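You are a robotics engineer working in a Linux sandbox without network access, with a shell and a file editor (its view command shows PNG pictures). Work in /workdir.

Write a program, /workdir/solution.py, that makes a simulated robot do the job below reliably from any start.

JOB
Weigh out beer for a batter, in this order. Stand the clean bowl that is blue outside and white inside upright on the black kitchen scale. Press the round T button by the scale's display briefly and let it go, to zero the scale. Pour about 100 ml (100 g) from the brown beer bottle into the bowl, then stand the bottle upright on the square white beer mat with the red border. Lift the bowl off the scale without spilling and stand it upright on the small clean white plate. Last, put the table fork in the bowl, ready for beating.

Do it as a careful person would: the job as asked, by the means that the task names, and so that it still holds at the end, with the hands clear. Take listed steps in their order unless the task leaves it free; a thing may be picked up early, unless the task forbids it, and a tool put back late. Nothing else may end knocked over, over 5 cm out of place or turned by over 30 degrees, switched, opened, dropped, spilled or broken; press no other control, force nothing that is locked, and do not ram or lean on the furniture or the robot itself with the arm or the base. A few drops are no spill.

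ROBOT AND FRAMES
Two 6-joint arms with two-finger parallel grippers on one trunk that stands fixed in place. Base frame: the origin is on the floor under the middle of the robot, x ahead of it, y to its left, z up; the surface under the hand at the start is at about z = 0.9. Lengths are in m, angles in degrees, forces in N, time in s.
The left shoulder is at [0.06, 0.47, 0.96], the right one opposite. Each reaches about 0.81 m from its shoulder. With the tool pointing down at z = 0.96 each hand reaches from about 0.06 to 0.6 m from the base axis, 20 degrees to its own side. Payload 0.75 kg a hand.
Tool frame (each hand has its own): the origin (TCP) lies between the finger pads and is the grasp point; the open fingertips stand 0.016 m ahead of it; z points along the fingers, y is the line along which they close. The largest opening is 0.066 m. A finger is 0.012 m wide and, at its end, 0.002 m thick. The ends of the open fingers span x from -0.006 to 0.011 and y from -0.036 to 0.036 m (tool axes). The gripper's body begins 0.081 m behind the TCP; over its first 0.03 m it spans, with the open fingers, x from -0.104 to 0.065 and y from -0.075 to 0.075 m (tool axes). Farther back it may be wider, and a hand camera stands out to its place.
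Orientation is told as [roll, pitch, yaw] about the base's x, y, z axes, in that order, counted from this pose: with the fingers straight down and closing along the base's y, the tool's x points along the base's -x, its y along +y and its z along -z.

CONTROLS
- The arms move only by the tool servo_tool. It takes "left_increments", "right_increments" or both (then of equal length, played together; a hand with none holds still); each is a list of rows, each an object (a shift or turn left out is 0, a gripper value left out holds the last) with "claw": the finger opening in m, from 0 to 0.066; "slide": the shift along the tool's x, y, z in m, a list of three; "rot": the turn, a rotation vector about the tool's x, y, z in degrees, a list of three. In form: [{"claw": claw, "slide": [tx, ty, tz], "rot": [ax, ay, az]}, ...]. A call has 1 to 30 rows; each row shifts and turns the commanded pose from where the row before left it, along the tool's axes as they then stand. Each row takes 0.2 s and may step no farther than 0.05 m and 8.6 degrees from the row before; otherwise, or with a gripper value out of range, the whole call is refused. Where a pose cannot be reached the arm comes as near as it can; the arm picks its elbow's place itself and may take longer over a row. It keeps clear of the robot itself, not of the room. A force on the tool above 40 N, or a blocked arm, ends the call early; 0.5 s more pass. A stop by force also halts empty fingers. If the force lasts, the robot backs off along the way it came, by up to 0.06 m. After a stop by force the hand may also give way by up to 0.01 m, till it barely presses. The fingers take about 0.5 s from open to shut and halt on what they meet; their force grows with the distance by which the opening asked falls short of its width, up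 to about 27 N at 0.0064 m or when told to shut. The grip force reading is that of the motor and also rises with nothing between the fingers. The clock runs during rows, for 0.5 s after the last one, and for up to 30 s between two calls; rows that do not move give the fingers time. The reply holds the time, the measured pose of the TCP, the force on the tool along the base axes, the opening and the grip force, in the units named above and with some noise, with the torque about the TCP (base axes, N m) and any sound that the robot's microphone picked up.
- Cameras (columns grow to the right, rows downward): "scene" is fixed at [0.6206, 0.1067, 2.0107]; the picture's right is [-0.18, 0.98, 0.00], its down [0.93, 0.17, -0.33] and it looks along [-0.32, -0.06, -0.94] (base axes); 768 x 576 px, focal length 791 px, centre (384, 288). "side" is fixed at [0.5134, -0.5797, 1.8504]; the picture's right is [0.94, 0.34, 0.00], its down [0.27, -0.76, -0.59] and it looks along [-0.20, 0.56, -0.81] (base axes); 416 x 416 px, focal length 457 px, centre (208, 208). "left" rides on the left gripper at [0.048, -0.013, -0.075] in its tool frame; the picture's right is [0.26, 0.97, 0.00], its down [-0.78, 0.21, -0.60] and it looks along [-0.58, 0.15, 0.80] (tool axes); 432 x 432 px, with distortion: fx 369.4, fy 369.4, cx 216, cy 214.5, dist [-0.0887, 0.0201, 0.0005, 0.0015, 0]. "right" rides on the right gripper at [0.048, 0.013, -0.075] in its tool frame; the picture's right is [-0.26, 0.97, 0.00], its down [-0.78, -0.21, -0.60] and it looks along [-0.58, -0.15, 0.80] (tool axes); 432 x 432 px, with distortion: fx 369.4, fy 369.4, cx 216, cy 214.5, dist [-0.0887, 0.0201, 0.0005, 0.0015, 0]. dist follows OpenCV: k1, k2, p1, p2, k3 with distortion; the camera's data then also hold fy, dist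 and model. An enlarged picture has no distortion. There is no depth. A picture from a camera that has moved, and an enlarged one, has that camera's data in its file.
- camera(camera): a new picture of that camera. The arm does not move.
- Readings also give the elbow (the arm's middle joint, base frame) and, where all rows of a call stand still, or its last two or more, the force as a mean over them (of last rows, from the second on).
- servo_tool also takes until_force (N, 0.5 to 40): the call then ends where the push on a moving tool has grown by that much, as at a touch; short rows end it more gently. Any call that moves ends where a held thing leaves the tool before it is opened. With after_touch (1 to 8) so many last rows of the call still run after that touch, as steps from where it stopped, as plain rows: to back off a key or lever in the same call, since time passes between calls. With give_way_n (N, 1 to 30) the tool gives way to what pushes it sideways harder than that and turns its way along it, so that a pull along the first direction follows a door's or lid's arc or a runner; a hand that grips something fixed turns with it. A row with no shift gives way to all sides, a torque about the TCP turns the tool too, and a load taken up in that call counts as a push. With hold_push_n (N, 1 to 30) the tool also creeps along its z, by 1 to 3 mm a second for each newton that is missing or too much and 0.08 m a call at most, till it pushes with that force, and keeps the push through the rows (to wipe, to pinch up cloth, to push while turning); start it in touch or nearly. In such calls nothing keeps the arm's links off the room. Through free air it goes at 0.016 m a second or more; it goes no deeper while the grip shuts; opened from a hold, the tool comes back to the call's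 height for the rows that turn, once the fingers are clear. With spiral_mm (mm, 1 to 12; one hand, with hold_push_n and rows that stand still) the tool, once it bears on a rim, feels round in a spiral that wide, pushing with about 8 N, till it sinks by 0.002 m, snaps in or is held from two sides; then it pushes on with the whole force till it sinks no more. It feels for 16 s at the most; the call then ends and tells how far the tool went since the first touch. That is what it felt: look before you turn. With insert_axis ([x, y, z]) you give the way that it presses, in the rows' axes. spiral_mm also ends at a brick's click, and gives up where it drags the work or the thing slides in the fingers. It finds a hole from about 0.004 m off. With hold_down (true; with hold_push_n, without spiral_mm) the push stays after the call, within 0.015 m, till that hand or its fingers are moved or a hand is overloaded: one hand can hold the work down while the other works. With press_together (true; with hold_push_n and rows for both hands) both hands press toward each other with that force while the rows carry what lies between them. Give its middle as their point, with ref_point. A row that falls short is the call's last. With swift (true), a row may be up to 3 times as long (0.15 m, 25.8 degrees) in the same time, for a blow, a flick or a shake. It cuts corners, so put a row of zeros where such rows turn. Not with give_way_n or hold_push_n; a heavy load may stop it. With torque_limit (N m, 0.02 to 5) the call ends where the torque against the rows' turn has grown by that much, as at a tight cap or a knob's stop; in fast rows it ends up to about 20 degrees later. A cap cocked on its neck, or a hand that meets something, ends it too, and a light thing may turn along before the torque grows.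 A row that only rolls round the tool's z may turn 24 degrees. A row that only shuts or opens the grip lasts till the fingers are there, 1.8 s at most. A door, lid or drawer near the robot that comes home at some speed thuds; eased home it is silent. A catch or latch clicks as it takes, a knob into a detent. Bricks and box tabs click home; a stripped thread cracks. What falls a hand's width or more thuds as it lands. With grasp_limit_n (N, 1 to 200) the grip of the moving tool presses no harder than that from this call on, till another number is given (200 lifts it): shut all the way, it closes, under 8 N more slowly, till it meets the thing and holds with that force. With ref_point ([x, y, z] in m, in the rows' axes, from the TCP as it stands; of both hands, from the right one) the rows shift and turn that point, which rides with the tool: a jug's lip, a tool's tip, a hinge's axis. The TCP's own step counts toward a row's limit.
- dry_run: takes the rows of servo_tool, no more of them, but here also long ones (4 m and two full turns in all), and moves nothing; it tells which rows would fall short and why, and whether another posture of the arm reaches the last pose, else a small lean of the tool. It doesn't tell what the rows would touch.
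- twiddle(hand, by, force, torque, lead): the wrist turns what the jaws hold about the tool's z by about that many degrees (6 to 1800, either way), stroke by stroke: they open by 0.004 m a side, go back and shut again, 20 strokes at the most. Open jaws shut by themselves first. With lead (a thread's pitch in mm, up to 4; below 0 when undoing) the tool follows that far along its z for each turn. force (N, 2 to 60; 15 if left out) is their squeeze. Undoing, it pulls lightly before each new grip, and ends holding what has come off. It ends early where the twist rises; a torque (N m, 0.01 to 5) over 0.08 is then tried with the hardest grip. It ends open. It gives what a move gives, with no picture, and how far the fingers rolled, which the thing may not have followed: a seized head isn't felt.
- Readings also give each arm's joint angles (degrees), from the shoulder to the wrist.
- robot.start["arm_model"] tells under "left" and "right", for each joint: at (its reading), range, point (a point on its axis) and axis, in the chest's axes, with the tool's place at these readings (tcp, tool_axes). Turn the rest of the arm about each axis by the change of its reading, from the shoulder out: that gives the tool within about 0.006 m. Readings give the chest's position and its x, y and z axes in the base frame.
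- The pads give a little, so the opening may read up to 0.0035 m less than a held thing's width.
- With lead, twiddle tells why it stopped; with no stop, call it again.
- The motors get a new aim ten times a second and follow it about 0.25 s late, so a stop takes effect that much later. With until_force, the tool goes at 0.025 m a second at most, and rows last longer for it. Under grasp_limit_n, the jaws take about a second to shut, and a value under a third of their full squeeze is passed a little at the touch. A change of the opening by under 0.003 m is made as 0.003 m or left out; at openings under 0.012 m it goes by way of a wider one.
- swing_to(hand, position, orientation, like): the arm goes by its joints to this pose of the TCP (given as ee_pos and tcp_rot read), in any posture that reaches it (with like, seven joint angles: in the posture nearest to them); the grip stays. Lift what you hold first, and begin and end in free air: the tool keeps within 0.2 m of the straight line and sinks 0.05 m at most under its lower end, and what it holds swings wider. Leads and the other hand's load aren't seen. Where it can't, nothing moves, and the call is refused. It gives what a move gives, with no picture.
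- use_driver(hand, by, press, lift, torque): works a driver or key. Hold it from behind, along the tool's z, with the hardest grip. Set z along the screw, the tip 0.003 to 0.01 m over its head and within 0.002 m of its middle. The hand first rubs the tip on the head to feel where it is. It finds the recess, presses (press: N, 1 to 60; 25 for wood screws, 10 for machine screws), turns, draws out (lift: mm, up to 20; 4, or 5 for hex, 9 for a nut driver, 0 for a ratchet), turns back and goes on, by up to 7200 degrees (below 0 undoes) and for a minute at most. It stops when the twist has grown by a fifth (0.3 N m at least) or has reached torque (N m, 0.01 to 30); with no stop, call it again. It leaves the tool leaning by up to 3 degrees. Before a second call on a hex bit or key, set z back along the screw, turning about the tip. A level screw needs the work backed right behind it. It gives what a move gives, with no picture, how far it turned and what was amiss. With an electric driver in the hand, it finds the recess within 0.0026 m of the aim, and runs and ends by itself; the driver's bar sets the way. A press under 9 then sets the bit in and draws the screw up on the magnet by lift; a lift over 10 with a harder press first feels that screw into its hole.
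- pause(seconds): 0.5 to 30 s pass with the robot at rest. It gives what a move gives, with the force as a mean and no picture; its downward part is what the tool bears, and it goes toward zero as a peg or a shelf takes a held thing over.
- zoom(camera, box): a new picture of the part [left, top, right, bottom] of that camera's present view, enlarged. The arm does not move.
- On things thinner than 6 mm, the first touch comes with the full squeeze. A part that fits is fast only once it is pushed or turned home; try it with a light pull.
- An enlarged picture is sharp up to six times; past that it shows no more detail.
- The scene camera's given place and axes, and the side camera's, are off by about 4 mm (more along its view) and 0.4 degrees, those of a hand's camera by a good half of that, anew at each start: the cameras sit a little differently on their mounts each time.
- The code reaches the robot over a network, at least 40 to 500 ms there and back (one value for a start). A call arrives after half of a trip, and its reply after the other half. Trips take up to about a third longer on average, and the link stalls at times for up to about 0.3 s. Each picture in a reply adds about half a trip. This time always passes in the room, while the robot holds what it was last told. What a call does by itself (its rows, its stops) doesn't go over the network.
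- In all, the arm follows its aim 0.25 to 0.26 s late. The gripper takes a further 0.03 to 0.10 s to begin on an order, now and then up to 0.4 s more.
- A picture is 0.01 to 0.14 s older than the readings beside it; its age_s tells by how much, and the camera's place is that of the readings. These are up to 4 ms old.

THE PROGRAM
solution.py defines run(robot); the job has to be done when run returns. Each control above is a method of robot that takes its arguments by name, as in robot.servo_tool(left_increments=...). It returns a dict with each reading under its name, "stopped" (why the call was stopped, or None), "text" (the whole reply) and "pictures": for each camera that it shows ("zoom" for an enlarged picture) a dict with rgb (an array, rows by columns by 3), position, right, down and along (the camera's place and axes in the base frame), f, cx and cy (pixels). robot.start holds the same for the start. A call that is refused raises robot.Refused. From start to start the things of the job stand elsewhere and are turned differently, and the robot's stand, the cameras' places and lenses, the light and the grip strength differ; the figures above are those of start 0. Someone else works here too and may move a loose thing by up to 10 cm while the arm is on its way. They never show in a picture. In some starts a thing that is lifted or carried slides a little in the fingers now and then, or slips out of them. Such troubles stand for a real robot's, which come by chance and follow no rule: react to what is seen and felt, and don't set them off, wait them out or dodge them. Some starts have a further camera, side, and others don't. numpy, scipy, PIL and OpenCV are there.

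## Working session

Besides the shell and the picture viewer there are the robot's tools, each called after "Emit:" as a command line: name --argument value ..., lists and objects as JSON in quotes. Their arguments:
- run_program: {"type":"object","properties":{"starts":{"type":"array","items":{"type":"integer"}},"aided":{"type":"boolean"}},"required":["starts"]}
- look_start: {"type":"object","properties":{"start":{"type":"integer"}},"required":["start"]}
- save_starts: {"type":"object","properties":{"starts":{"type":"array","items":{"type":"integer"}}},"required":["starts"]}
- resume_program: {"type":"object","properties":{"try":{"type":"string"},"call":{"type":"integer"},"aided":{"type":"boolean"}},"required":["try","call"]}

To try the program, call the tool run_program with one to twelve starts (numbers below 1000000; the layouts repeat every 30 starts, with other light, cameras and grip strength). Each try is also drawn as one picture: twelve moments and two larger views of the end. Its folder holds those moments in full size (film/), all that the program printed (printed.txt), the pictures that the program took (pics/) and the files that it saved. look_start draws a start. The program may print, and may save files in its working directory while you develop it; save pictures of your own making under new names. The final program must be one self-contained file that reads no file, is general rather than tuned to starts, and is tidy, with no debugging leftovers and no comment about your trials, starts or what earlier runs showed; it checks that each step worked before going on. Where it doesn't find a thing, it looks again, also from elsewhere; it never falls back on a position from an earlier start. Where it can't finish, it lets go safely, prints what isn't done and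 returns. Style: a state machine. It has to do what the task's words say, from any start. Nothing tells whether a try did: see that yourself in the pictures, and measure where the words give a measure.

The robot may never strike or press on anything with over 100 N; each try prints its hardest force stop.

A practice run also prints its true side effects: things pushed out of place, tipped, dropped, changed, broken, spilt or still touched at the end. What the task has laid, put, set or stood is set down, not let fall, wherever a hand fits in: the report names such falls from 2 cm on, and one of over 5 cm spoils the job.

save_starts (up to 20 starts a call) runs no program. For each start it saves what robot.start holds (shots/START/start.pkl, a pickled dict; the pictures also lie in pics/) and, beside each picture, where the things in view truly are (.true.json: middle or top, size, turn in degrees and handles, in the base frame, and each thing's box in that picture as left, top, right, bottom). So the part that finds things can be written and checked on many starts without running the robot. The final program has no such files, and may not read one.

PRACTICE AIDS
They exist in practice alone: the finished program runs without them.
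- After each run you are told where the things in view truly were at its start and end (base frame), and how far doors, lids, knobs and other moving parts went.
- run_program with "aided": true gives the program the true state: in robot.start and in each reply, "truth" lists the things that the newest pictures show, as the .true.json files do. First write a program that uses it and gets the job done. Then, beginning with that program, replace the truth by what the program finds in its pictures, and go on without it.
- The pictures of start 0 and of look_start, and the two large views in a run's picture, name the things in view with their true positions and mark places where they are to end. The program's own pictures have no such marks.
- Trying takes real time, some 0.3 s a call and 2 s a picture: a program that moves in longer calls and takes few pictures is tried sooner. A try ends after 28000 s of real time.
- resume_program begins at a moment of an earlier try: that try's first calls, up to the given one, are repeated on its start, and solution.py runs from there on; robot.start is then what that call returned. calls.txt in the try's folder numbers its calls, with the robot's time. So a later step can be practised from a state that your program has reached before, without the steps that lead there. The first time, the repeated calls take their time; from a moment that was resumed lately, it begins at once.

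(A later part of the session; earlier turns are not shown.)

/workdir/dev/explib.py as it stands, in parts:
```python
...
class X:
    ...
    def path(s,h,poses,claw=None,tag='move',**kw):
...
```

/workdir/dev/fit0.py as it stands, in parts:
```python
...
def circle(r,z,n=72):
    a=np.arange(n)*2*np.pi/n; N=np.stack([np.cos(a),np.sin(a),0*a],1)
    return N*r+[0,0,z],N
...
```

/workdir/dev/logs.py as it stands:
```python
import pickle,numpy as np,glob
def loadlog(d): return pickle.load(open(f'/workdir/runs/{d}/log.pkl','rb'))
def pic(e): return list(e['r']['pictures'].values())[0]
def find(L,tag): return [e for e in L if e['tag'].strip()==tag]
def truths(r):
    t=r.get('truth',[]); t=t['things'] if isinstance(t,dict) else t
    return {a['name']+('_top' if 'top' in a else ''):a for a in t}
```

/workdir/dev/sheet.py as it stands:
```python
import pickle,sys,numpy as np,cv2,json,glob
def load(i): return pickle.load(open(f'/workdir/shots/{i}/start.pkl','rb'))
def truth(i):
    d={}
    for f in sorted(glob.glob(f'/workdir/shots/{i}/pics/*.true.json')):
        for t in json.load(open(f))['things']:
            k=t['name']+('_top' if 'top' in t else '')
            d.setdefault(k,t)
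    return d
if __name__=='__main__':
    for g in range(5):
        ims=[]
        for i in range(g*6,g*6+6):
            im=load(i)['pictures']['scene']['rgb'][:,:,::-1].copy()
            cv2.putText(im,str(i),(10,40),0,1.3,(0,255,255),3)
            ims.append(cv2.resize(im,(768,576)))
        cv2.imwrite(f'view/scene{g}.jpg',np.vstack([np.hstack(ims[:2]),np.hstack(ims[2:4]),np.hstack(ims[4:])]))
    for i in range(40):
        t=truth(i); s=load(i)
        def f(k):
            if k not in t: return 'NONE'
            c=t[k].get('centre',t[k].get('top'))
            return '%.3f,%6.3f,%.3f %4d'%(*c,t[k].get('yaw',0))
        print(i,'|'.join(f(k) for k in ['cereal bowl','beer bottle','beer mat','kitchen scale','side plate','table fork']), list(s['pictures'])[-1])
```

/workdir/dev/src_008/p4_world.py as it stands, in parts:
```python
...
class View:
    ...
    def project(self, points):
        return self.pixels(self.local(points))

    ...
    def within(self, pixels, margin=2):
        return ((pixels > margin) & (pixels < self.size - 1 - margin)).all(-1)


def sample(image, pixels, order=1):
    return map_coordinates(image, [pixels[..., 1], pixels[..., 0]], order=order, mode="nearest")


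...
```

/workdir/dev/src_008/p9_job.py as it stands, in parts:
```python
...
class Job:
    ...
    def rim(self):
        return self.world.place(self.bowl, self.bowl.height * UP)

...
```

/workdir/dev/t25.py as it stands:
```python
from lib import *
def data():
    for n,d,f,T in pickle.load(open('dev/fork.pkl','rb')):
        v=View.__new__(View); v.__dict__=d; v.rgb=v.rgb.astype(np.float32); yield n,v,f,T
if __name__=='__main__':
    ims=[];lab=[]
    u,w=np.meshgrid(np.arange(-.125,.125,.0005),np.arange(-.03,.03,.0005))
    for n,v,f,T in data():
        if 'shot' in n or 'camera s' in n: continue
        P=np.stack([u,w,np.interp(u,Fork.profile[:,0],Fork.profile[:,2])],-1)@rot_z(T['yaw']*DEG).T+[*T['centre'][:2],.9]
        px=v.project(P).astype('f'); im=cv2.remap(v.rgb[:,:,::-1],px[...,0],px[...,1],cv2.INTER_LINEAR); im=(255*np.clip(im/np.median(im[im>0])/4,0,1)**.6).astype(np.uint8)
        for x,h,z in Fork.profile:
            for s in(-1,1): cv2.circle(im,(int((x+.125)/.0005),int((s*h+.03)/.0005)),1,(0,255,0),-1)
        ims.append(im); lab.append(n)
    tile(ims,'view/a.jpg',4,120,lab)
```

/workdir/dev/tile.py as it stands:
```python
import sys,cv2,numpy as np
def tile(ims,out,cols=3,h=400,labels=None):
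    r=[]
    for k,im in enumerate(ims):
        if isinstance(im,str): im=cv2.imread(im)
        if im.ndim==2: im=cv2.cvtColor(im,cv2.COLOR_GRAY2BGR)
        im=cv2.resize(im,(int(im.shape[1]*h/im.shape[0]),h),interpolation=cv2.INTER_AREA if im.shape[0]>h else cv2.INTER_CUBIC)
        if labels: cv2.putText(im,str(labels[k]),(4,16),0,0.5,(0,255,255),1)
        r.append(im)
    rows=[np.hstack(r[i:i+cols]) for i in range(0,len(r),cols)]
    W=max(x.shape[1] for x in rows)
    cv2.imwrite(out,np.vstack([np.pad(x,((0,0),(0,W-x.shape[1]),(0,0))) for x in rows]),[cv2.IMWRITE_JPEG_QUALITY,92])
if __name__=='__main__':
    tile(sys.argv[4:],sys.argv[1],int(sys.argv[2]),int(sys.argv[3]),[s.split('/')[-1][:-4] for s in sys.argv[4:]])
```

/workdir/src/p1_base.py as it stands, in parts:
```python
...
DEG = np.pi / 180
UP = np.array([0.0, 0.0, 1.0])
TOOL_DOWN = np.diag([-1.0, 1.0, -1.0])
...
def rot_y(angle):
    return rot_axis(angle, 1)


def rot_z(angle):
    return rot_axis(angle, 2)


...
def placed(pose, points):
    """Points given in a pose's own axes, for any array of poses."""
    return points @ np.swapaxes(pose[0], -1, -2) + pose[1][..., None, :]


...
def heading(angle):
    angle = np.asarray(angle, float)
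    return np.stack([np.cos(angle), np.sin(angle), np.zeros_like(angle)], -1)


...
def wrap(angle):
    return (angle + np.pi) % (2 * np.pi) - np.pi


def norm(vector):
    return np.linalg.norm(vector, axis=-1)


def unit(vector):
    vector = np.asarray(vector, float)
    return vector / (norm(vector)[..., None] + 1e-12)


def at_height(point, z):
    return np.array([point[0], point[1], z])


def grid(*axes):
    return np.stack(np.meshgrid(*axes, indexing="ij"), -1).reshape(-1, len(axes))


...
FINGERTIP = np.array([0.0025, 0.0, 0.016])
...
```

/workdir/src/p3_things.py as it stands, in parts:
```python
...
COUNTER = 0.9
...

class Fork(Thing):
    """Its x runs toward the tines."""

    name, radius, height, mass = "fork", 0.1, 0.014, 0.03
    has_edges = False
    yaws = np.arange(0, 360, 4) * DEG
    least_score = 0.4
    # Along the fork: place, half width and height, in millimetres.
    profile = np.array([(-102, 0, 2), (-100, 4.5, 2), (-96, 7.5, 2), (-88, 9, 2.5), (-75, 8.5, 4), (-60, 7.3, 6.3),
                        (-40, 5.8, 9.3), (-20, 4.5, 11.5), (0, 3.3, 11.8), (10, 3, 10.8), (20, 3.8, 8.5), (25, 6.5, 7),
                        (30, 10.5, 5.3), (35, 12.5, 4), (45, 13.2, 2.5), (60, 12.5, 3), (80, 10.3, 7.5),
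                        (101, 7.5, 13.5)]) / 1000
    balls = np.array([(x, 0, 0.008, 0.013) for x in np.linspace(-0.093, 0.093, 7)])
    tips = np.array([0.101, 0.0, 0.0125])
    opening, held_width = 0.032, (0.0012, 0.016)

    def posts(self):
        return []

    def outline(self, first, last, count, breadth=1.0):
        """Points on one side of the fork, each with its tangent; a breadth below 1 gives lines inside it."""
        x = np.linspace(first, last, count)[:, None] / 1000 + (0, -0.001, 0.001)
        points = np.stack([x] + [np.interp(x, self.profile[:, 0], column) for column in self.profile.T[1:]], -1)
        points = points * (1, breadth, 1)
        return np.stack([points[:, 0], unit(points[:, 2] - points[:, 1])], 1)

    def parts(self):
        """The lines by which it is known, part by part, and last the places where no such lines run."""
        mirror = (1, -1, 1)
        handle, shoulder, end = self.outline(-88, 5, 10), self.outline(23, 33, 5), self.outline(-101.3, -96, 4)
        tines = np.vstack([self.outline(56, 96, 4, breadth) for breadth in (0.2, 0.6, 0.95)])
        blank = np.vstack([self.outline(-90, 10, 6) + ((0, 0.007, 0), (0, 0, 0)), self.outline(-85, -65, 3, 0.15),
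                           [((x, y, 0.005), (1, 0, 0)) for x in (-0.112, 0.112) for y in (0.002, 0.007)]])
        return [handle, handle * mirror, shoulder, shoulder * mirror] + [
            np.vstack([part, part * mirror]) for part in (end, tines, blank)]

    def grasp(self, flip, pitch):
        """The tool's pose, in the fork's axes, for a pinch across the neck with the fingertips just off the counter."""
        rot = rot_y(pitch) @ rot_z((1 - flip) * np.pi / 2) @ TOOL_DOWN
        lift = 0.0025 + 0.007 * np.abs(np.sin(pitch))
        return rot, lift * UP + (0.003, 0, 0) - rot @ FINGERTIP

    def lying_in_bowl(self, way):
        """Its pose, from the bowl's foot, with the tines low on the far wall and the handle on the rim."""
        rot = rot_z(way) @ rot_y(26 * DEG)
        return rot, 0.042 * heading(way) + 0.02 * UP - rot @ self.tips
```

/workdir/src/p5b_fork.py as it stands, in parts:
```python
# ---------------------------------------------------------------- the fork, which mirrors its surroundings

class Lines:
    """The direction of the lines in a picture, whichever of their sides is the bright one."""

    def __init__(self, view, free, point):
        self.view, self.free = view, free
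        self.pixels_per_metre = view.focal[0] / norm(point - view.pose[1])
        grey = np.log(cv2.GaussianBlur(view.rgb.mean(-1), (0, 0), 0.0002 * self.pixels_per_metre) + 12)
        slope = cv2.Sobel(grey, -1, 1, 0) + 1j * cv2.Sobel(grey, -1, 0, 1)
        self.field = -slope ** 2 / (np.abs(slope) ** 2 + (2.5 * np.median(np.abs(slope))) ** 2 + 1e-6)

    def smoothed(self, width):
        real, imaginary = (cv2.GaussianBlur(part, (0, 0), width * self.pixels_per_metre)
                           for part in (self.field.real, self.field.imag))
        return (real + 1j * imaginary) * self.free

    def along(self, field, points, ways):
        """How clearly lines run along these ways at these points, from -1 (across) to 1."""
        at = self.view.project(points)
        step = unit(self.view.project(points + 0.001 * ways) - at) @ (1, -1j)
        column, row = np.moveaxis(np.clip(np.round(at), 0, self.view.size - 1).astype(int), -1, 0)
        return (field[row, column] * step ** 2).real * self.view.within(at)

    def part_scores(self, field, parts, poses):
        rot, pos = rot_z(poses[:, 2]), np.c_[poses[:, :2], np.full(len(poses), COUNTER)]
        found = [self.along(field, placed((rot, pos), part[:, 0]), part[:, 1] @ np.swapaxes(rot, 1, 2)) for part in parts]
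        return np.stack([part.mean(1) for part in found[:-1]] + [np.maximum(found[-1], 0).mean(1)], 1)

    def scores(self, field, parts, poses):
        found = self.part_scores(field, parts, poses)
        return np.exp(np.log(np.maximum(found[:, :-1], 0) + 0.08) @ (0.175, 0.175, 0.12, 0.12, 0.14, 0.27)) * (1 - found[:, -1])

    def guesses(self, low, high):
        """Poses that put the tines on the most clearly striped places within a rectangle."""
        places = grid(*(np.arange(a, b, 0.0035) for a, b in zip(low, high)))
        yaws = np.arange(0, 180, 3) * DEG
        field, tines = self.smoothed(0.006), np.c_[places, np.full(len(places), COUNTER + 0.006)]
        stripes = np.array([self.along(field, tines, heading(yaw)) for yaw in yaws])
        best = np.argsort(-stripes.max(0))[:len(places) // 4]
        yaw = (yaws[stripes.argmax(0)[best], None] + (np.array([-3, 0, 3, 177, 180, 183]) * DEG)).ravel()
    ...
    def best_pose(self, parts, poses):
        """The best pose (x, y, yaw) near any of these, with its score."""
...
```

View /workdir/view/a.jpg

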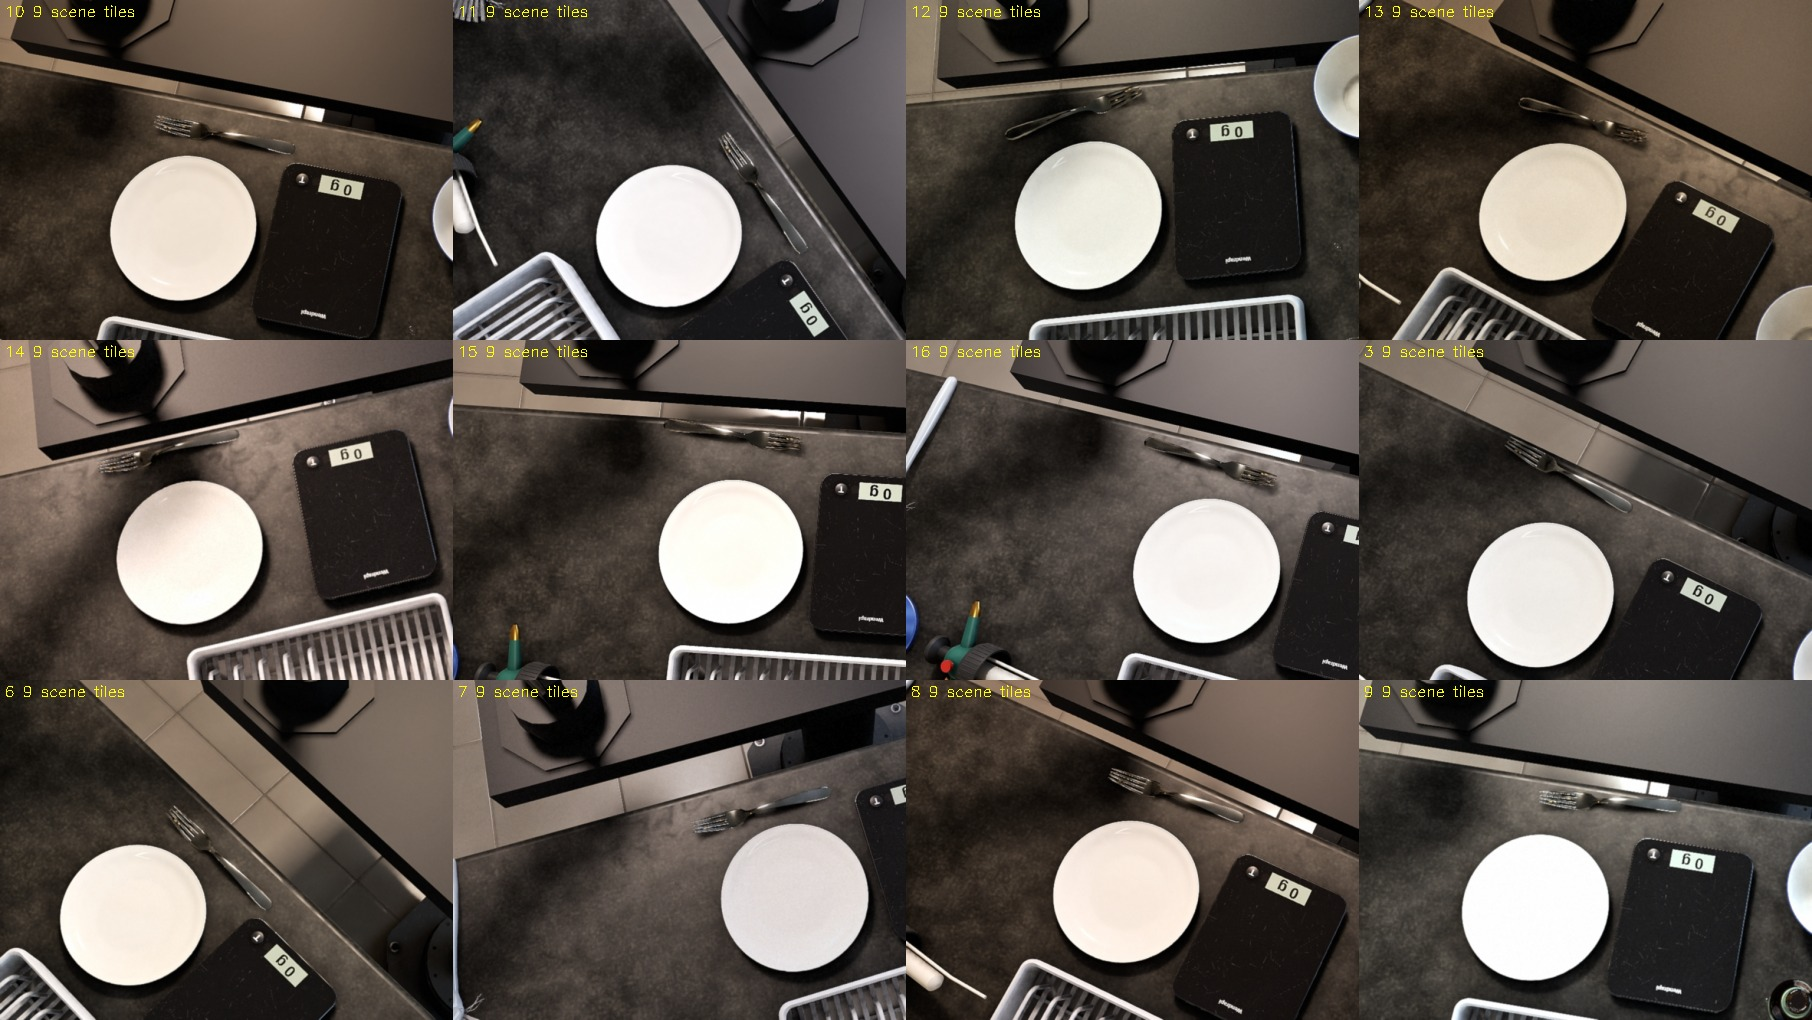

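```bash
cd /workdir; export OMP_NUM_THREADS=1 OPENBLAS_NUM_THREADS=1; cat > dev/t28.py <<'E'
from t25 import *
import lib
np.set_printoptions(precision=2)
def evaluate(label,filt=lambda n:True,verbose=0,M=None):
    M=M or Fork().parts(); R=[]; t0=time.time()
    for n,v,f,T in data():
        if not filt(n): continue
        c=np.array(T['centre']); P=placed((rot_z(T['yaw']*DEG),at_height(c,.9)),np.vstack(M[:-1])[:,0]); px=v.project(P); vis=(v.within(px)&(sample(f,px,0)>0)).mean()
        ln=Lines(v,f,c); G=ln.guesses(np.array([.18,-.62]),np.array([T['things']['scale'][1][0]+.125,.3])); fl=ln.smoothed(.0007)
        far=(norm(G[:,:2]-c[:2])>.03)|(abs(wrap(G[:,2]-T['yaw']*DEG))>.3); p2,s2=ln.best_pose(M,G[far])
        if norm(p2[:2]-c[:2])<.02 and abs(wrap(p2[2]-T['yaw']*DEG))<.2: s2=0
        s=np.nan; line=f'{n:20s} vis {vis:.2f} other {s2:.2f} {p2} {ln.part_scores(fl,M,p2[None])[0]}'
        if vis>.97:
            p,s=ln.best_pose(M,G); d=np.r_[(p[:2]-c[:2])*1000,wrap(p[2]-T['yaw']*DEG)/DEG]; line+=f' | {d.round()} {s:.2f} {ln.part_scores(fl,M,p[None])[0]}'
            if norm(d[:2])>20 or abs(d[2])>6: s=0
        R.append((s,s2,line))
    a=np.array([r[:2] for r in R]); print(label,'true',np.sort(a[:,0])[:6],np.nanmedian(a[:,0]).round(2),'false',np.sort(a[:,1])[::-1][:6],np.median(a[:,1]).round(2),f'{(time.time()-t0)/len(R):.2f}s')
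    for k in np.argsort(a[:,0])[:verbose]: print(R[k][2])
    for k in np.argsort(-a[:,1])[:verbose]: print(R[k][2])
if __name__=='__main__':
    evaluate('base',verbose=0)
    def along(self, field, points, ways):
        at = self.view.project(points)
        step = unit(self.view.project(points + 0.001 * ways) - at) @ (1, -1j)
        column, row = np.moveaxis(np.clip(np.round(at), 0, self.view.size - 1).astype(int), -1, 0)
        w=field[row, column] * step ** 2
        return np.abs(w)*np.maximum(w.real/(np.abs(w)+1e-9),0)**POW * self.view.within(at)
    Lines.along=along
    for POW in (3,6): evaluate(f'pow{POW}',verbose=3)
E
python3 dev/t28.py
```

```text
base true [0. 0. 0. 0. 0. 0.] 0.54 false [0.51 0.47 0.46 0.46 0.46 0.45] 0.38 1.25s
pow3 true [0.   0.   0.   0.   0.38 0.39] 0.52 false [0.44 0.44 0.42 0.42 0.42 0.41] 0.35 1.41s
9 9 scene tiles      vis 1.00 other 0.36 [ 0.28 -0.18  1.69] [0.35 0.54 0.63 0.2  0.07 0.41 0.12] | [20.  5. -9.] 0.39 [0.26 0.46 0.66 0.56 0.05 0.38 0.05]
16 10 scene tiles    vis 1.00 other 0.41 [ 0.25 -0.21  4.9 ] [0.59 0.41 0.26 0.45 0.26 0.42 0.14] | [6. 1. 8.] 0.45 [0.74 0.33 0.6  0.63 0.32 0.36 0.15]
16 9 scene tiles     vis 1.00 other 0.39 [ 0.25 -0.21  4.91] [0.57 0.39 0.22 0.41 0.18 0.38 0.09] | [ 6. -0.  8.] 0.42 [0.7  0.32 0.71 0.46 0.19 0.37 0.15]
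16 11 side tiles     vis 1.00 other 0.44 [ 0.28 -0.22  4.61] [0.52 0.27 0.34 0.53 0.18 0.64 0.1 ] | [ 7. -0. -0.] 0.45 [0.55 0.49 0.45 0.28 0.36 0.48 0.13]
3 21 right look      vis 1.00 other 0.44 [ 0.28 -0.35  4.77] [0.72 0.46 0.16 0.2  0.27 0.57 0.09] | [ 3. -2.  1.] 0.45 [0.8  0.7  0.57 0.32 0.27 0.69 0.29]
6 11 side tiles      vis 1.00 other 0.42 [ 0.45 -0.06  0.04] [0.3  0.37 0.23 0.82 0.1  0.5  0.01] | [3. 3. 1.] 0.51 [0.78 0.58 0.66 0.78 0.48 0.47 0.25]
pow6 true [0.   0.36 0.37 0.37 0.39 0.41] 0.5 false [0.4  0.39 0.39 0.39 0.37 0.37] 0.32 1.29s
5 203 side fork_     vis 1.00 other 0.35 [0.41 0.03 6.25] [0.36 0.49 0.05 0.4  0.38 0.27 0.07] | [167. 267.  89.] 0.35 [0.36 0.49 0.05 0.4  0.38 0.27 0.07]
9 10 scene tiles     vis 1.00 other 0.34 [ 0.25 -0.13  4.92] [0.56 0.21 0.44 0.46 0.13 0.22 0.09] | [12.  0.  0.] 0.36 [0.71 0.43 0.35 0.76 0.12 0.38 0.27]
15 9 scene tiles     vis 1.00 other 0.33 [ 0.24 -0.3   1.61] [0.68 0.27 0.13 0.42 0.12 0.38 0.16] | [-5.  1.  0.] 0.37 [0.46 0.48 0.81 0.26 0.2  0.37 0.23]
16 11 side tiles     vis 1.00 other 0.40 [ 0.28 -0.22  4.61] [0.45 0.24 0.28 0.45 0.21 0.57 0.12] | [ 3. -0.  2.] 0.41 [0.38 0.57 0.46 0.49 0.27 0.4  0.17]
6 11 side tiles      vis 1.00 other 0.39 [ 0.45 -0.06  0.05] [0.29 0.27 0.17 0.83 0.14 0.43 0.01] | [ 3.  2. -0.] 0.48 [0.8  0.53 0.47 0.75 0.28 0.35 0.15]
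0 211 side fork_     vis 1.00 other 0.39 [ 0.24 -0.33  1.38] [0.4  0.6  0.31 0.4  0.13 0.42 0.14] | [ 3. 13. -3.] 0.49 [0.68 0.43 0.57 0.57 0.14 0.49 0.08]
```

```bash
cd /workdir; export OMP_NUM_THREADS=1 OPENBLAS_NUM_THREADS=1; cat > dev/t29.py <<'E'
"""collect true and false fork candidates"""
from t25 import *
def along(self, field, points, ways):
    at = self.view.project(points)
    step = unit(self.view.project(points + 0.001 * ways) - at) @ (1, -1j)
    column, row = np.moveaxis(np.clip(np.round(at), 0, self.view.size - 1).astype(int), -1, 0)
    w=field[row, column] * step ** 2
    return np.abs(w)*np.maximum(w.real/(np.abs(w)+1e-9),0)**6 * self.view.within(at)
Lines.along=along
M=Fork().parts(); out=[]
for n,v,f,T in data():
    c=np.array(T['centre']); P=placed((rot_z(T['yaw']*DEG),at_height(c,.9)),np.vstack(M[:-1])[:,0]); px=v.project(P); vis=(v.within(px)&(sample(f,px,0)>0)).mean()
    ln=Lines(v,f,c); G=ln.guesses(np.array([.18,-.62]),np.array([T['things']['scale'][1][0]+.125,.3]))
    G=G[(norm(G[:,:2]-c[:2])>.03)|(abs(wrap(G[:,2]-T['yaw']*DEG))>.3)]
    for k in range(4):
        p,s=ln.best_pose(M,G)
        if norm(p[:2]-c[:2])>.02 or abs(wrap(p[2]-T['yaw']*DEG))>.2: out.append((n,0,p,s))
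        G=G[(norm(G[:,:2]-p[:2])>.04)|(abs(wrap(G[:,2]-p[2]))>.3)]
    if vis>.97:
        p,s=ln.best_pose(M,np.r_[c[:2],T['yaw']*DEG]+grid(np.arange(-.016,.017,.002),np.arange(-.016,.017,.002),np.array([-1,0,1])*DEG)); out.append((n,1,p,s))
pickle.dump(out,open('dev/forkcand.pkl','wb'))
E
python3 dev/t29.py; cat > dev/t30.py <<'E'
from t25 import *
V={n:v for n,v,f,T in data()}; C=pickle.load(open('dev/forkcand.pkl','rb'))
def patch(v,p):
    u,w=np.meshgrid(np.arange(-.125,.125,.0005),np.arange(-.03,.03,.0005))
    P=np.stack([u,w,np.interp(u,Fork.profile[:,0],Fork.profile[:,2])],-1)@rot_z(p[2]).T+[*p[:2],.9]
    px=v.project(P).astype('f'); im=cv2.remap(v.rgb[:,:,::-1],px[...,0],px[...,1],cv2.INTER_LINEAR); im=(255*np.clip(im/np.median(im[im>0])/4,0,1)**.6).astype(np.uint8)
    for x,h,z in Fork.profile:
        for s in(-1,1): cv2.circle(im,(int((x+.125)/.0005),int((s*h+.03)/.0005)),1,(0,255,0),-1)
    return im
if __name__=='__main__':
    S=sorted([c for c in C if c[1]],key=lambda c:c[3])[:20]+sorted([c for c in C if not c[1]],key=lambda c:-c[3])[:16]
    tile([patch(V[c[0]],c[2]) for c in S],'view/a.jpg',4,110,[f'{c[0]} {c[1]} {c[3]:.2f}' for c in S])
E
python3 dev/t30.py
```

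```text
(no output)
```

View /workdir/view/a.jpg

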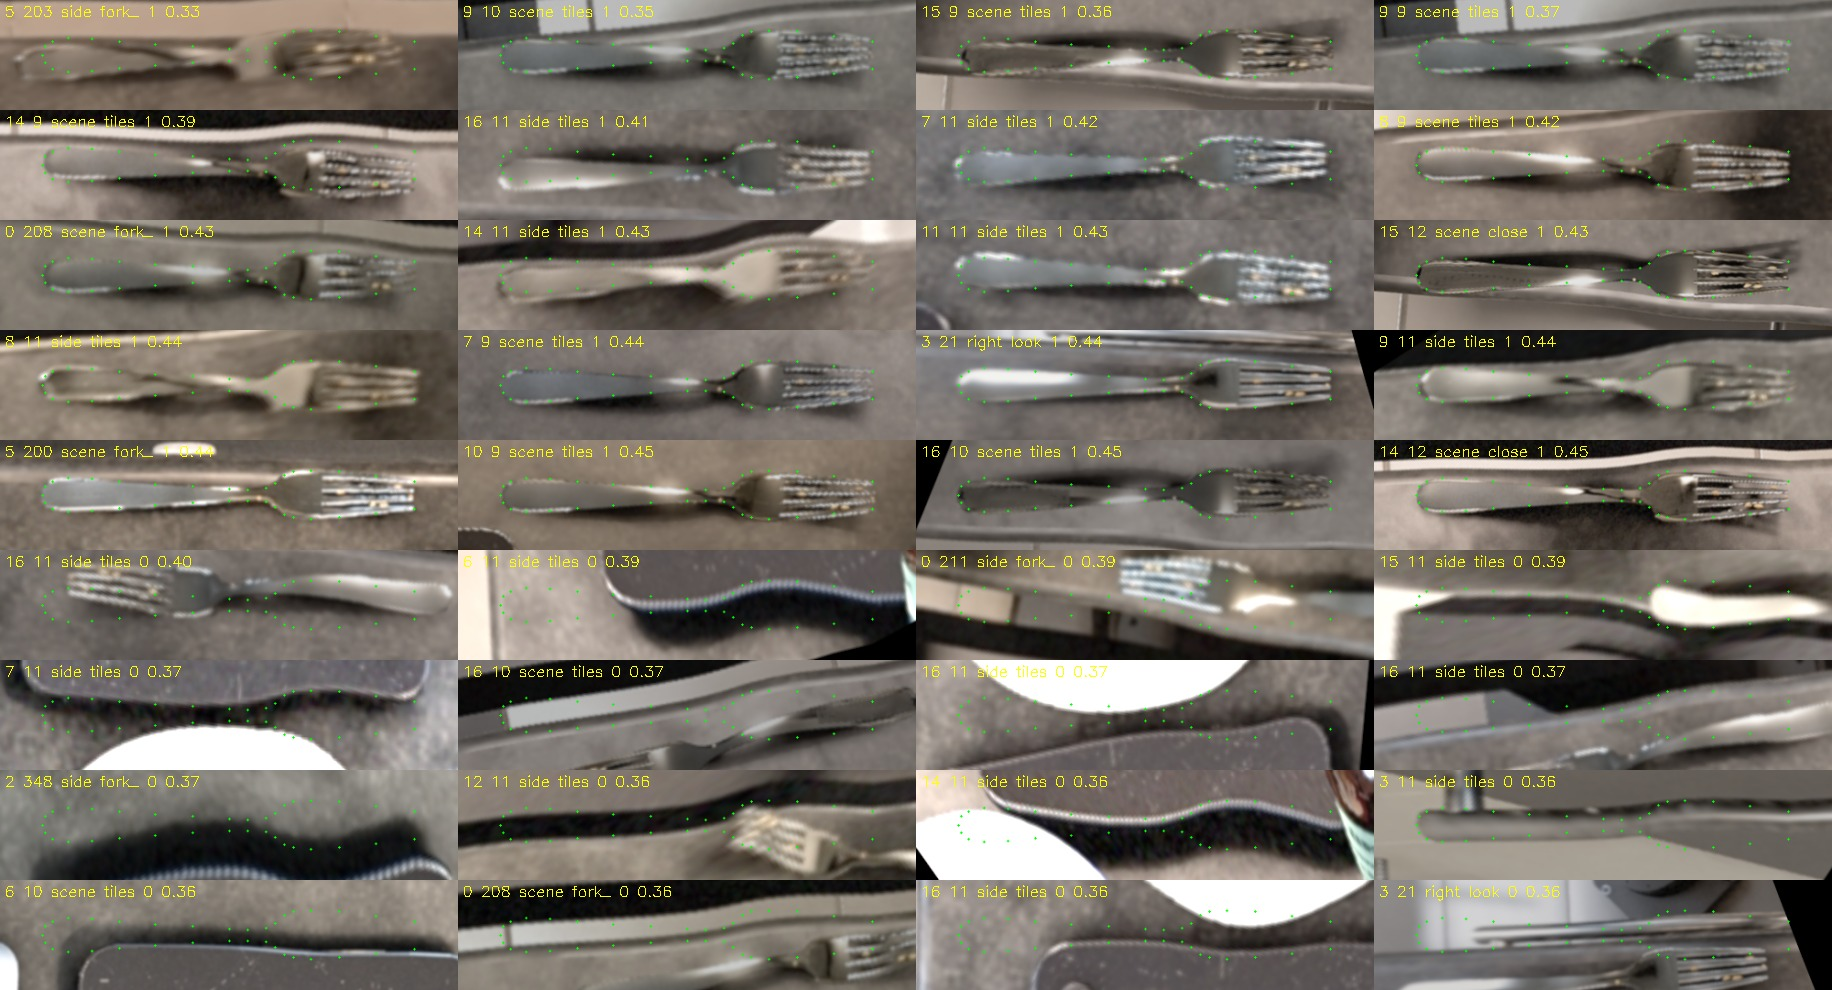

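```bash
cd /workdir; export OMP_NUM_THREADS=1 OPENBLAS_NUM_THREADS=1; cat > dev/t31.py <<'E'
from t30 import *
np.set_printoptions(precision=2)
def pts(xs,ys): g=grid(xs,ys)/1000; return np.c_[g,np.interp(g[:,0],Fork.profile[:,0],Fork.profile[:,2])]
TINES=pts([62,76,90],[-7,0,7]); QUIET=np.vstack([pts([38,43],[-2,2]),pts([115],[-6,6]),pts([-88,-78],[0]),pts([65,85],[-22,22])])
for s1,s2,sm in((.0004,.0012,.0018),(.0005,.0015,.002),(.0003,.0008,.0018)):
    B={}
    for n,v in V.items():
        k=v.focal[0]/norm(np.array([.3,-.3,.9])-v.pose[1]); g=np.log(v.rgb.mean(-1)+12); bl=lambda a,s: cv2.GaussianBlur(a,(0,0),s*k)
        b=bl(np.abs(bl(g,s1)-bl(g,s2)),sm); B[n]=b
    F=[]
    for n,t,p,s in C:
        pose=rot_z(p[2]),at_height(p,.9); a,q=(sample(B[n],V[n].project(placed(pose,P))) for P in(TINES,QUIET))
        F.append((t,s,np.sort(a)[1]/np.median(B[n]),np.sort(a)[1]/np.median(q),np.sort(a)[1]/q.mean(),a.min()/np.median(q),np.exp(np.log(a).mean()-np.log(q).mean())))
    F=np.array(F); T=F[:,0]>0
    for k in range(2,F.shape[1]): print(s1,k,'true',np.sort(F[T,k])[:5],np.median(F[T,k]).round(1),'false',np.sort(F[~T,k])[::-1][:5],np.percentile(F[~T,k],[50,90]))
E
python3 dev/t31.py
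```

```text
0.0004 2 true [2.51 3.01 3.28 3.4  3.53] 9.0 false [6.81 6.58 6.35 6.33 5.69] [1.14 2.74]
0.0004 3 true [0.65 1.6  2.13 2.51 2.72] 9.8 false [6.12 4.31 3.08 2.97 2.9 ] [0.63 1.33]
0.0004 4 true [0.72 1.06 1.14 1.22 1.56] 7.3 false [3.74 2.31 2.12 2.08 1.75] [0.42 0.99]
0.0004 5 true [0.55 1.29 1.5  1.73 1.86] 7.2 false [2.69 2.62 2.4  2.03 2.01] [0.49 1.01]
0.0004 6 true [1.65 2.6  2.94 3.37 3.39] 12.1 false [8.32 7.89 6.76 6.03 5.49] [1.47 2.61]
0.0005 2 true [2.55 3.31 3.52 3.53 3.55] 8.2 false [7.08 7.03 6.64 6.4  6.22] [1.28 3.1 ]
0.0005 3 true [0.72 1.38 1.69 1.79 1.91] 8.7 false [6.29 3.81 3.15 3.15 3.1 ] [0.64 1.31]
0.0005 4 true [0.78 1.08 1.12 1.12 1.38] 6.3 false [3.6  2.31 2.13 2.   2.  ] [0.45 1.  ]
0.0005 5 true [0.61 1.   1.22 1.64 1.67] 5.9 false [2.97 2.51 2.38 2.33 2.2 ] [0.49 1.02]
0.0005 6 true [1.49 2.01 2.62 2.88 2.97] 9.9 false [8.25 6.77 6.43 5.73 5.54] [1.48 2.56]
0.0003 2 true [2.44 2.85 2.88 3.64 3.75] 9.7 false [7.81 6.91 5.98 5.6  5.07] [1.05 2.55]
0.0003 3 true [0.67 1.91 2.45 2.46 3.22] 10.5 false [5.99 4.26 3.45 2.92 2.86] [0.64 1.21]
0.0003 4 true [0.78 0.97 1.3  1.45 2.01] 7.8 false [3.6  2.3  2.19 1.82 1.76] [0.42 0.94]
0.0003 5 true [0.59 1.63 1.71 1.81 1.83] 8.0 false [2.6  2.54 2.5  2.23 2.13] [0.51 1.01]
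0.0003 6 true [1.86 3.15 3.31 3.47 3.76] 12.7 false [8.01 7.27 7.03 5.48 5.09] [1.45 2.73]
```

```bash
cd /workdir; export OMP_NUM_THREADS=1 OPENBLAS_NUM_THREADS=1; python3 - <<'E'
import sys; sys.path.insert(0,'dev')
from lib import *
ims=[];lab=[]
for s in (0,2,5):
    L=loadlog(f'008_start{s}'); E=[e for e in L[1:] if e['r'].get('pictures') and 'inspect' in e['tag']]
    for e in E[1:2]+E[-2:]: ims.append(pic(e)['rgb'][:,:,::-1].copy()); lab.append(f"{s} {e['tag']}")
    T=truths(E[-2]['r']); print(T['table fork'], T['cereal bowl']['centre'])
tile(ims,'view/a.jpg',3,330,lab)
E
```

```text
{'name': 'table fork', 'centre': [0.452, -0.2, 0.964], 'size': [0.203, 0.027, 0.014], 'yaw': -121.0, 'tilt': 28, 'foot_top_z': [0.909, 1.019]} [0.423, -0.245, 0.94]
{'name': 'table fork', 'centre': [0.446, -0.252, 0.964], 'size': [0.203, 0.027, 0.014], 'yaw': -120.0, 'tilt': 26, 'foot_top_z': [0.912, 1.015]} [0.421, -0.297, 0.94]
{'name': 'table fork', 'centre': [0.445, -0.2, 0.964], 'size': [0.203, 0.027, 0.014], 'yaw': -119.0, 'tilt': 24, 'foot_top_z': [0.915, 1.012]} [0.421, -0.243, 0.94]
```

View /workdir/view/a.jpg

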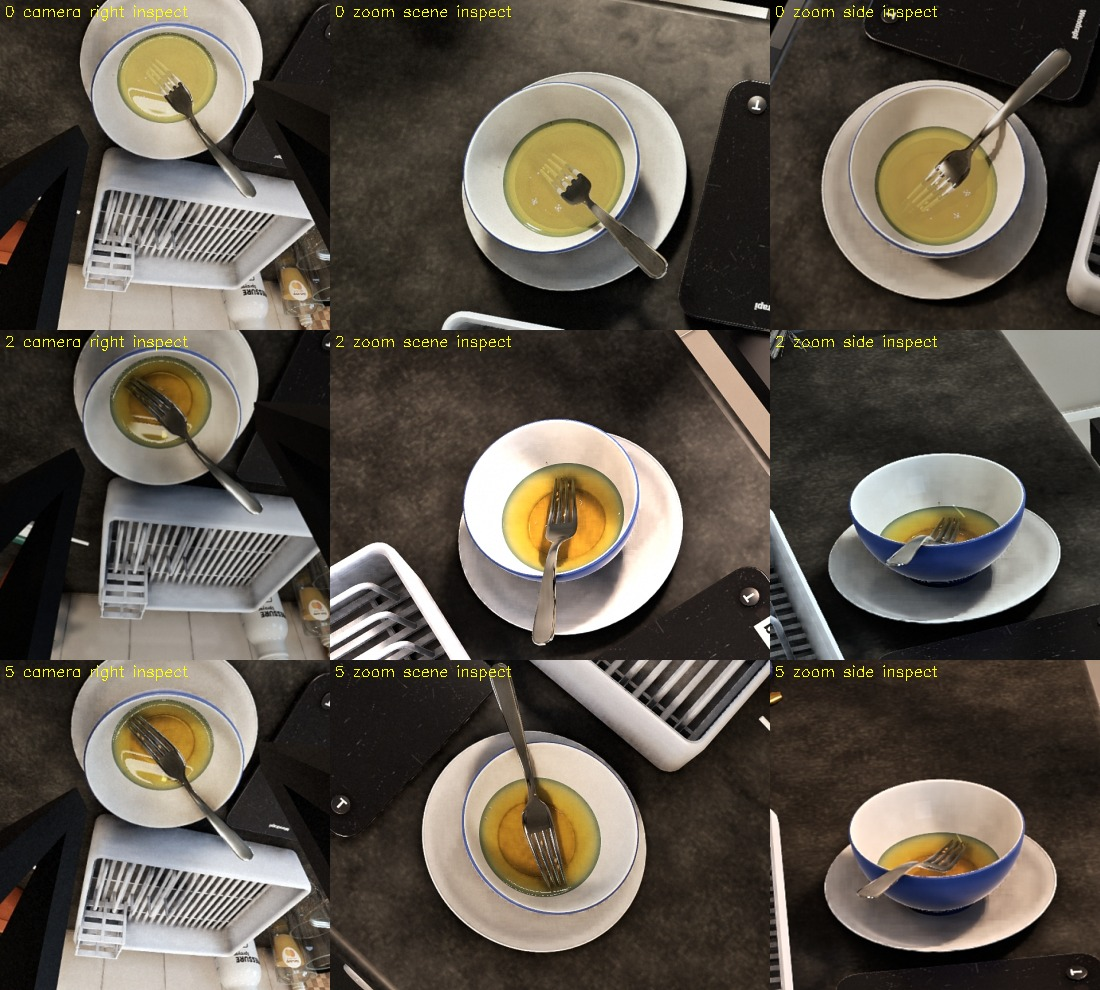

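```bash
cd /workdir; export OMP_NUM_THREADS=1 OPENBLAS_NUM_THREADS=1; python3 - <<'E'
s=open('src/p3_things.py').read()
a=s.index('class Fork(Thing):')
s=s[:a]+'''class Fork(Thing):
    """Its x runs toward the tines."""

    name, radius, height, mass = "fork", 0.1, 0.014, 0.03
    has_edges = False
    yaws = np.arange(0, 180, 3) * DEG
    least_score = 0.26
    # Along the fork: place, half width and height, in millimetres.
    profile = np.array([(-102, 0, 2), (-100, 4.5, 2), (-96, 7.5, 2), (-88, 9, 2.5), (-75, 8.5, 4), (-60, 7.3, 6.3),
                        (-40, 5.8, 9.3), (-20, 4.5, 11.5), (0, 3.3, 11.8), (10, 3, 10.8), (20, 3.8, 8.5), (25, 6.5, 7),
                        (30, 10.5, 5.3), (35, 12.5, 4), (45, 13.2, 2.5), (60, 12.5, 3), (80, 10.3, 7.5),
                        (101, 7.5, 13.5)]) / 1000
    balls = np.array([(x, 0, 0.008, 0.013) for x in np.linspace(-0.093, 0.093, 7)])
    opening, held_width = 0.032, (0.002, 0.014)
    slope_in_bowl = 26 * DEG

    def __init__(self):
        super().__init__()
        self.fallen = False

    def posts(self):
        return []

    def top(self, x, y, upside_down):
        """Points at the height of the fork's top, from places in millimetres."""
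        z = np.interp(x / 1000, self.profile[:, 0], self.profile[:, 2])
        return np.stack([x / 1000, y / 1000, self.height + 0.001 - z if upside_down else z], -1)

    def looks(self, upside_down):
        """Its lines as points with tangents, part by part; then points on the tines, and smooth points round them."""
        def line(first, last, count, breadth):
            x = np.linspace(first, last, count)[:, None] + (0, -1, 1)
            points = self.top(x, breadth * np.interp(x, *self.profile.T[:2] * 1000), upside_down)
            return np.stack([points[:, 0], unit(points[:, 2] - points[:, 1])], 1)

        lines = [line(*part, side) for part in ((-88, 5, 10), (23, 33, 5)) for side in (-1, 1)]
        lines.append(np.vstack([line(-101.3, -96, 4, side) for side in (-1, 1)]))
        lines.append(np.vstack([line(56, 96, 4, breadth) for breadth in np.linspace(-0.95, 0.95, 6)]))
        plain = np.vstack([grid([38, 43], [-2, 2]), grid([115], [-6, 6]), grid([-88, -78], [0]), grid([65, 85], [-22, 22])])
        return lines, self.top(*grid([62, 76, 90], [-7, 0, 7]).T, upside_down), self.top(*plain.T, upside_down)

    def grasp(self, flip, pitch):
        """The tool's pose, in the fork's axes, for a pinch across the neck; after a fall that may lie flat on the counter."""
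        rot = rot_y(pitch) @ rot_z((1 - flip) * np.pi / 2) @ TOOL_DOWN
        lift = (-0.001 if self.fallen else 0.0025) + 0.007 * np.abs(np.sin(pitch))
        return rot, lift * UP + (0.003, 0, 0) - rot @ FINGERTIP

    def lying_in_bowl(self, way):
        """Its pose, from the bowl's foot, with the tines low on the far wall and the handle on the rim."""
        rot = rot_z(way) @ rot_y(self.slope_in_bowl)
        return rot, 0.042 * heading(way) + 0.02 * UP - rot @ self.top(np.float64(101), np.float64(0), self.fallen)

'''
open('src/p3_things.py','w').write(s)
open('src/p5b_fork.py','w').write('''# ---------------------------------------------------------------- the fork, which mirrors its surroundings

class Lines:
    """The lines in a picture, whichever of their sides is the bright one, and how busy it is with fine detail."""

    def __init__(self, view, point):
        self.view = view
        self.pixels_per_metre = view.focal[0] / norm(point - view.pose[1])
        grey = np.log(view.rgb.mean(-1) + 12)
        fine = self.blurred(grey, 0.0002)
        slope = cv2.Sobel(fine, -1, 1, 0) + 1j * cv2.Sobel(fine, -1, 0, 1)
        self.field = -slope ** 2 / (np.abs(slope) ** 2 + (2.5 * np.median(np.abs(slope))) ** 2 + 1e-6)
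        self.busy = self.blurred(np.abs(self.blurred(grey, 0.0003) - self.blurred(grey, 0.0008)), 0.0018) + 1e-5

    def blurred(self, image, width):
        if np.iscomplexobj(image):
            return self.blurred(image.real, width) + 1j * self.blurred(image.imag, width)
        return cv2.GaussianBlur(image, (0, 0), width * self.pixels_per_metre)

    def at(self, image, pixels):
        column, row = np.moveaxis(np.clip(np.round(pixels), 0, self.view.size - 1).astype(int), -1, 0)
        return image[row, column] * self.view.within(pixels)

    def along(self, field, points, ways):
        """How clearly lines run along these ways at these points, from 0 to 1."""
        pixels = self.view.project(points)
        found = self.at(field, pixels) * (unit(self.view.project(points + 0.001 * ways) - pixels) @ (1, -1j)) ** 2
        return np.abs(found) * np.maximum(found.real / (np.abs(found) + 1e-9), 0) ** 6

    def scores(self, field, looks, pose, tines_count):
        """How much like the fork the picture is at each pose, from 0 to 1."""
        lines, tines, plain = looks
        found = np.log(0.08 + np.array([self.along(field, placed(pose, line[:, 0]), placed((pose[0], 0 * pose[1]), line[:, 1])).mean(1)
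                                        for line in lines]))
        if not tines_count:
            return np.exp(np.average(found[:-1], 0, (3, 3, 2, 2, 2)))
        tines, plain = (self.at(self.busy, self.view.project(placed(pose, points))) for points in (tines, plain))
        ratio = np.sort(tines)[:, 1] / (np.median(plain, 1) + 1e-5)
        return np.exp(np.average(found, 0, (3, 3, 2, 2, 2, 4))) * ratio / (ratio + 2)

    def guesses(self, fork, low, high):
        """Poses (x, y, yaw) that put the tines on the busiest places within a rectangle, along the lines there."""
        places = grid(*(np.arange(a, b, 0.003) for a, b in zip(low, high)), [COUNTER + 0.007])
        size = int(0.011 * self.pixels_per_metre)
        busy = self.at(cv2.erode(self.busy, np.ones((size, size))), self.view.project(places))
        places, field = places[np.argsort(-busy)[:1200]], self.blurred(self.field, 0.006)
        yaws = fork.yaws[np.argmax([self.along(field, places, heading(yaw)) for yaw in fork.yaws], 0)]
        yaws = (yaws[:, None] + np.array([-4, -2, 0, 2, 4, 176, 178, 180, 182, 184]) * DEG).ravel()
        return np.c_[(np.repeat(places, 10, 0) - 0.076 * heading(yaws))[:, :2], yaws]

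    def best_pose(self, looks, poses, height=COUNTER, slope=0.0, tines_count=True):
        """The score of the best pose (x, y, yaw) near any of these, and that pose."""
        for width, keep, step in ((0.0016, 30, 0.002), (0.001, 10, 0.001), (0.0007, 4, 0.0005), (0.0007, 1, 0)):
            pose = rot_z(poses[:, 2]) @ rot_y(slope), np.c_[poses[:, :2], np.full(len(poses), height)]
            scores = self.scores(self.blurred(self.field, width), looks, pose, tines_count)
            best = poses[np.argsort(-scores)[:keep]]
            poses = (best[:, None] + grid(*[[0, -2, -1, 1, 2]] * 3) * (step, step, 10 * step)).reshape(-1, 3)
        return scores.max(), best[0]


''')
E
cat > dev/t28.py <<'E'
from t25 import *
np.set_printoptions(precision=2)
def evaluate(label,filt=lambda n:True,verbose=0):
    F=Fork(); M=F.looks(False); R=[]; t0=time.time()
    for n,v,f,T in data():
        if not filt(n): continue
        c=np.array(T['centre']); P=placed((rot_z(T['yaw']*DEG),at_height(c,.9)),np.vstack(M[0])[:,0]); px=v.project(P); vis=(v.within(px)&(sample(f,px,0)>0)).mean()
        ln=Lines(v,c); G=ln.guesses(F,np.array([.15,-.65]),np.array([T['things']['scale'][1][0]+.125,.3]))
        far=(norm(G[:,:2]-c[:2])>.035)|(abs(wrap(G[:,2]-T['yaw']*DEG))>.3); s2,p2=ln.best_pose(M,G[far])
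        if norm(p2[:2]-c[:2])<.025 and abs(wrap(p2[2]-T['yaw']*DEG))<.2: s2=0
        s=np.nan; line=f'{n:20s} vis {vis:.2f} other {s2:.2f} {p2}'; d=np.zeros(3)
        if vis>.97:
            s,p=ln.best_pose(M,G); d=np.r_[(p[:2]-c[:2])*1000,wrap(p[2]-T['yaw']*DEG)/DEG]; line+=f' | {d.round()} {s:.2f} flipped {ln.best_pose(F.looks(True),G)[0]:.2f}'
            if norm(d[:2])>20 or abs(d[2])>6: s=0
        R.append((s,s2,line,n,d))
    for kind in('scene tiles|scene fork','side','scene close','right'):
        a=np.array([r[:2] for r in R if any(k in r[3] for k in kind.split('|'))]); print(kind,'true',np.sort(a[:,0])[:5],np.nanmedian(a[:,0]).round(2),'false',np.sort(a[:,1])[::-1][:5],np.median(a[:,1]).round(2))
    a=np.array([r[:2] for r in R]); print(f'{(time.time()-t0)/len(R):.2f}s')
    for k in np.argsort(a[:,0])[:verbose]: print(R[k][2])
    for k in np.argsort(-a[:,1])[:verbose]: print(R[k][2])
    return R
if __name__=='__main__':
    R=evaluate('base',verbose=5)
    for s in sorted({r[3].split()[0] for r in R}): print(s,[ (r[3].split()[2][:2],r[4].round().astype(int).tolist()) for r in R if r[3].split()[0]==s and r[0]>0 and('close' in r[3] or 'look' in r[3])])
E
python3 dev/t28.py
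```

```text
scene tiles|scene fork true [0.32 0.35 0.41 0.42 0.43] 0.49 false [0.3  0.27 0.27 0.26 0.24] 0.22
side true [0.   0.24 0.27 0.36 0.36] 0.46 false [0.26 0.25 0.23 0.23 0.23] 0.19
scene close true [0.43 0.52 0.52 0.54 0.54] 0.56 false [0.24 0.23 0.22 0.22 0.21] 0.21
right true [0.41 0.46 0.47 0.49 0.5 ] 0.5 false [0.26 0.23 0.22 0.22 0.21] 0.15
0.80s
15 11 side tiles     vis 1.00 other 0.19 [ 0.24 -0.13  4.9 ] | [ -10.  128. -164.] 0.19 flipped 0.18
15 13 side close     vis 1.00 other 0.19 [ 0.24 -0.12  4.91] | [  7. -13.   6.] 0.24 flipped 0.15
5 203 side fork_     vis 1.00 other 0.20 [ 0.5  -0.24  2.86] | [-1. -2.  0.] 0.27 flipped 0.23
0 208 scene fork_    vis 1.00 other 0.23 [ 0.24 -0.4   1.41] | [ 1. -1.  0.] 0.32 flipped 0.29
14 9 scene tiles     vis 1.00 other 0.24 [ 0.24 -0.54  1.39] | [1. 9. 1.] 0.35 flipped 0.28
12 9 scene tiles     vis 1.00 other 0.30 [ 0.24 -0.22  4.86] | [ 1.  4. -1.] 0.45 flipped 0.31
15 10 scene tiles    vis 0.74 other 0.27 [ 0.24 -0.2   4.74]
3 9 scene tiles      vis 1.00 other 0.27 [ 0.3  -0.48  1.53] | [ 8. 10.  0.] 0.65 flipped 0.62
0 211 side fork_     vis 1.00 other 0.26 [ 0.24 -0.4   1.45] | [ 3. -2. -0.] 0.43 flipped 0.33
16 10 scene tiles    vis 1.00 other 0.26 [0.23 0.2  1.55] | [-0.  0. -0.] 0.50 flipped 0.40
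0 []
10 [('sc', [9, -2, 0]), ('ri', [11, -2, 1])]
11 [('sc', [3, -2, -1]), ('si', [3, 2, 0]), ('ri', [0, -5, 0])]
12 [('sc', [0, 6, -1]), ('si', [-9, -11, -1]), ('ri', [-1, 2, -1])]
13 [('sc', [2, 2, -1]), ('si', [-3, 5, 0]), ('ri', [3, 3, -1])]
14 [('sc', [0, 7, 0]), ('si', [1, 0, 1]), ('ri', [3, 4, 0])]
15 [('sc', [-6, 1, 0]), ('si', [7, -13, 6]), ('ri', [0, -2, 0])]
16 [('sc', [0, 0, 0]), ('si', [3, -1, -1]), ('ri', [2, -1, -1])]
2 []
3 [('sc', [8, 9, 0]), ('si', [-5, 2, 0]), ('ri', [3, 0, 0])]
5 []
6 [('sc', [-4, 3, 0]), ('si', [3, 3, 0]), ('ri', [0, 0, 0])]
7 [('sc', [1, 10, 0]), ('si', [-1, 2, 1]), ('ri', [6, 3, 1])]
8 [('sc', [-3, -5, -1]), ('si', [-7, -2, 0]), ('ri', [0, -5, -1])]
9 [('sc', [12, 1, 0]), ('si', [-1, 4, 0]), ('ri', [6, -2, 0])]
```

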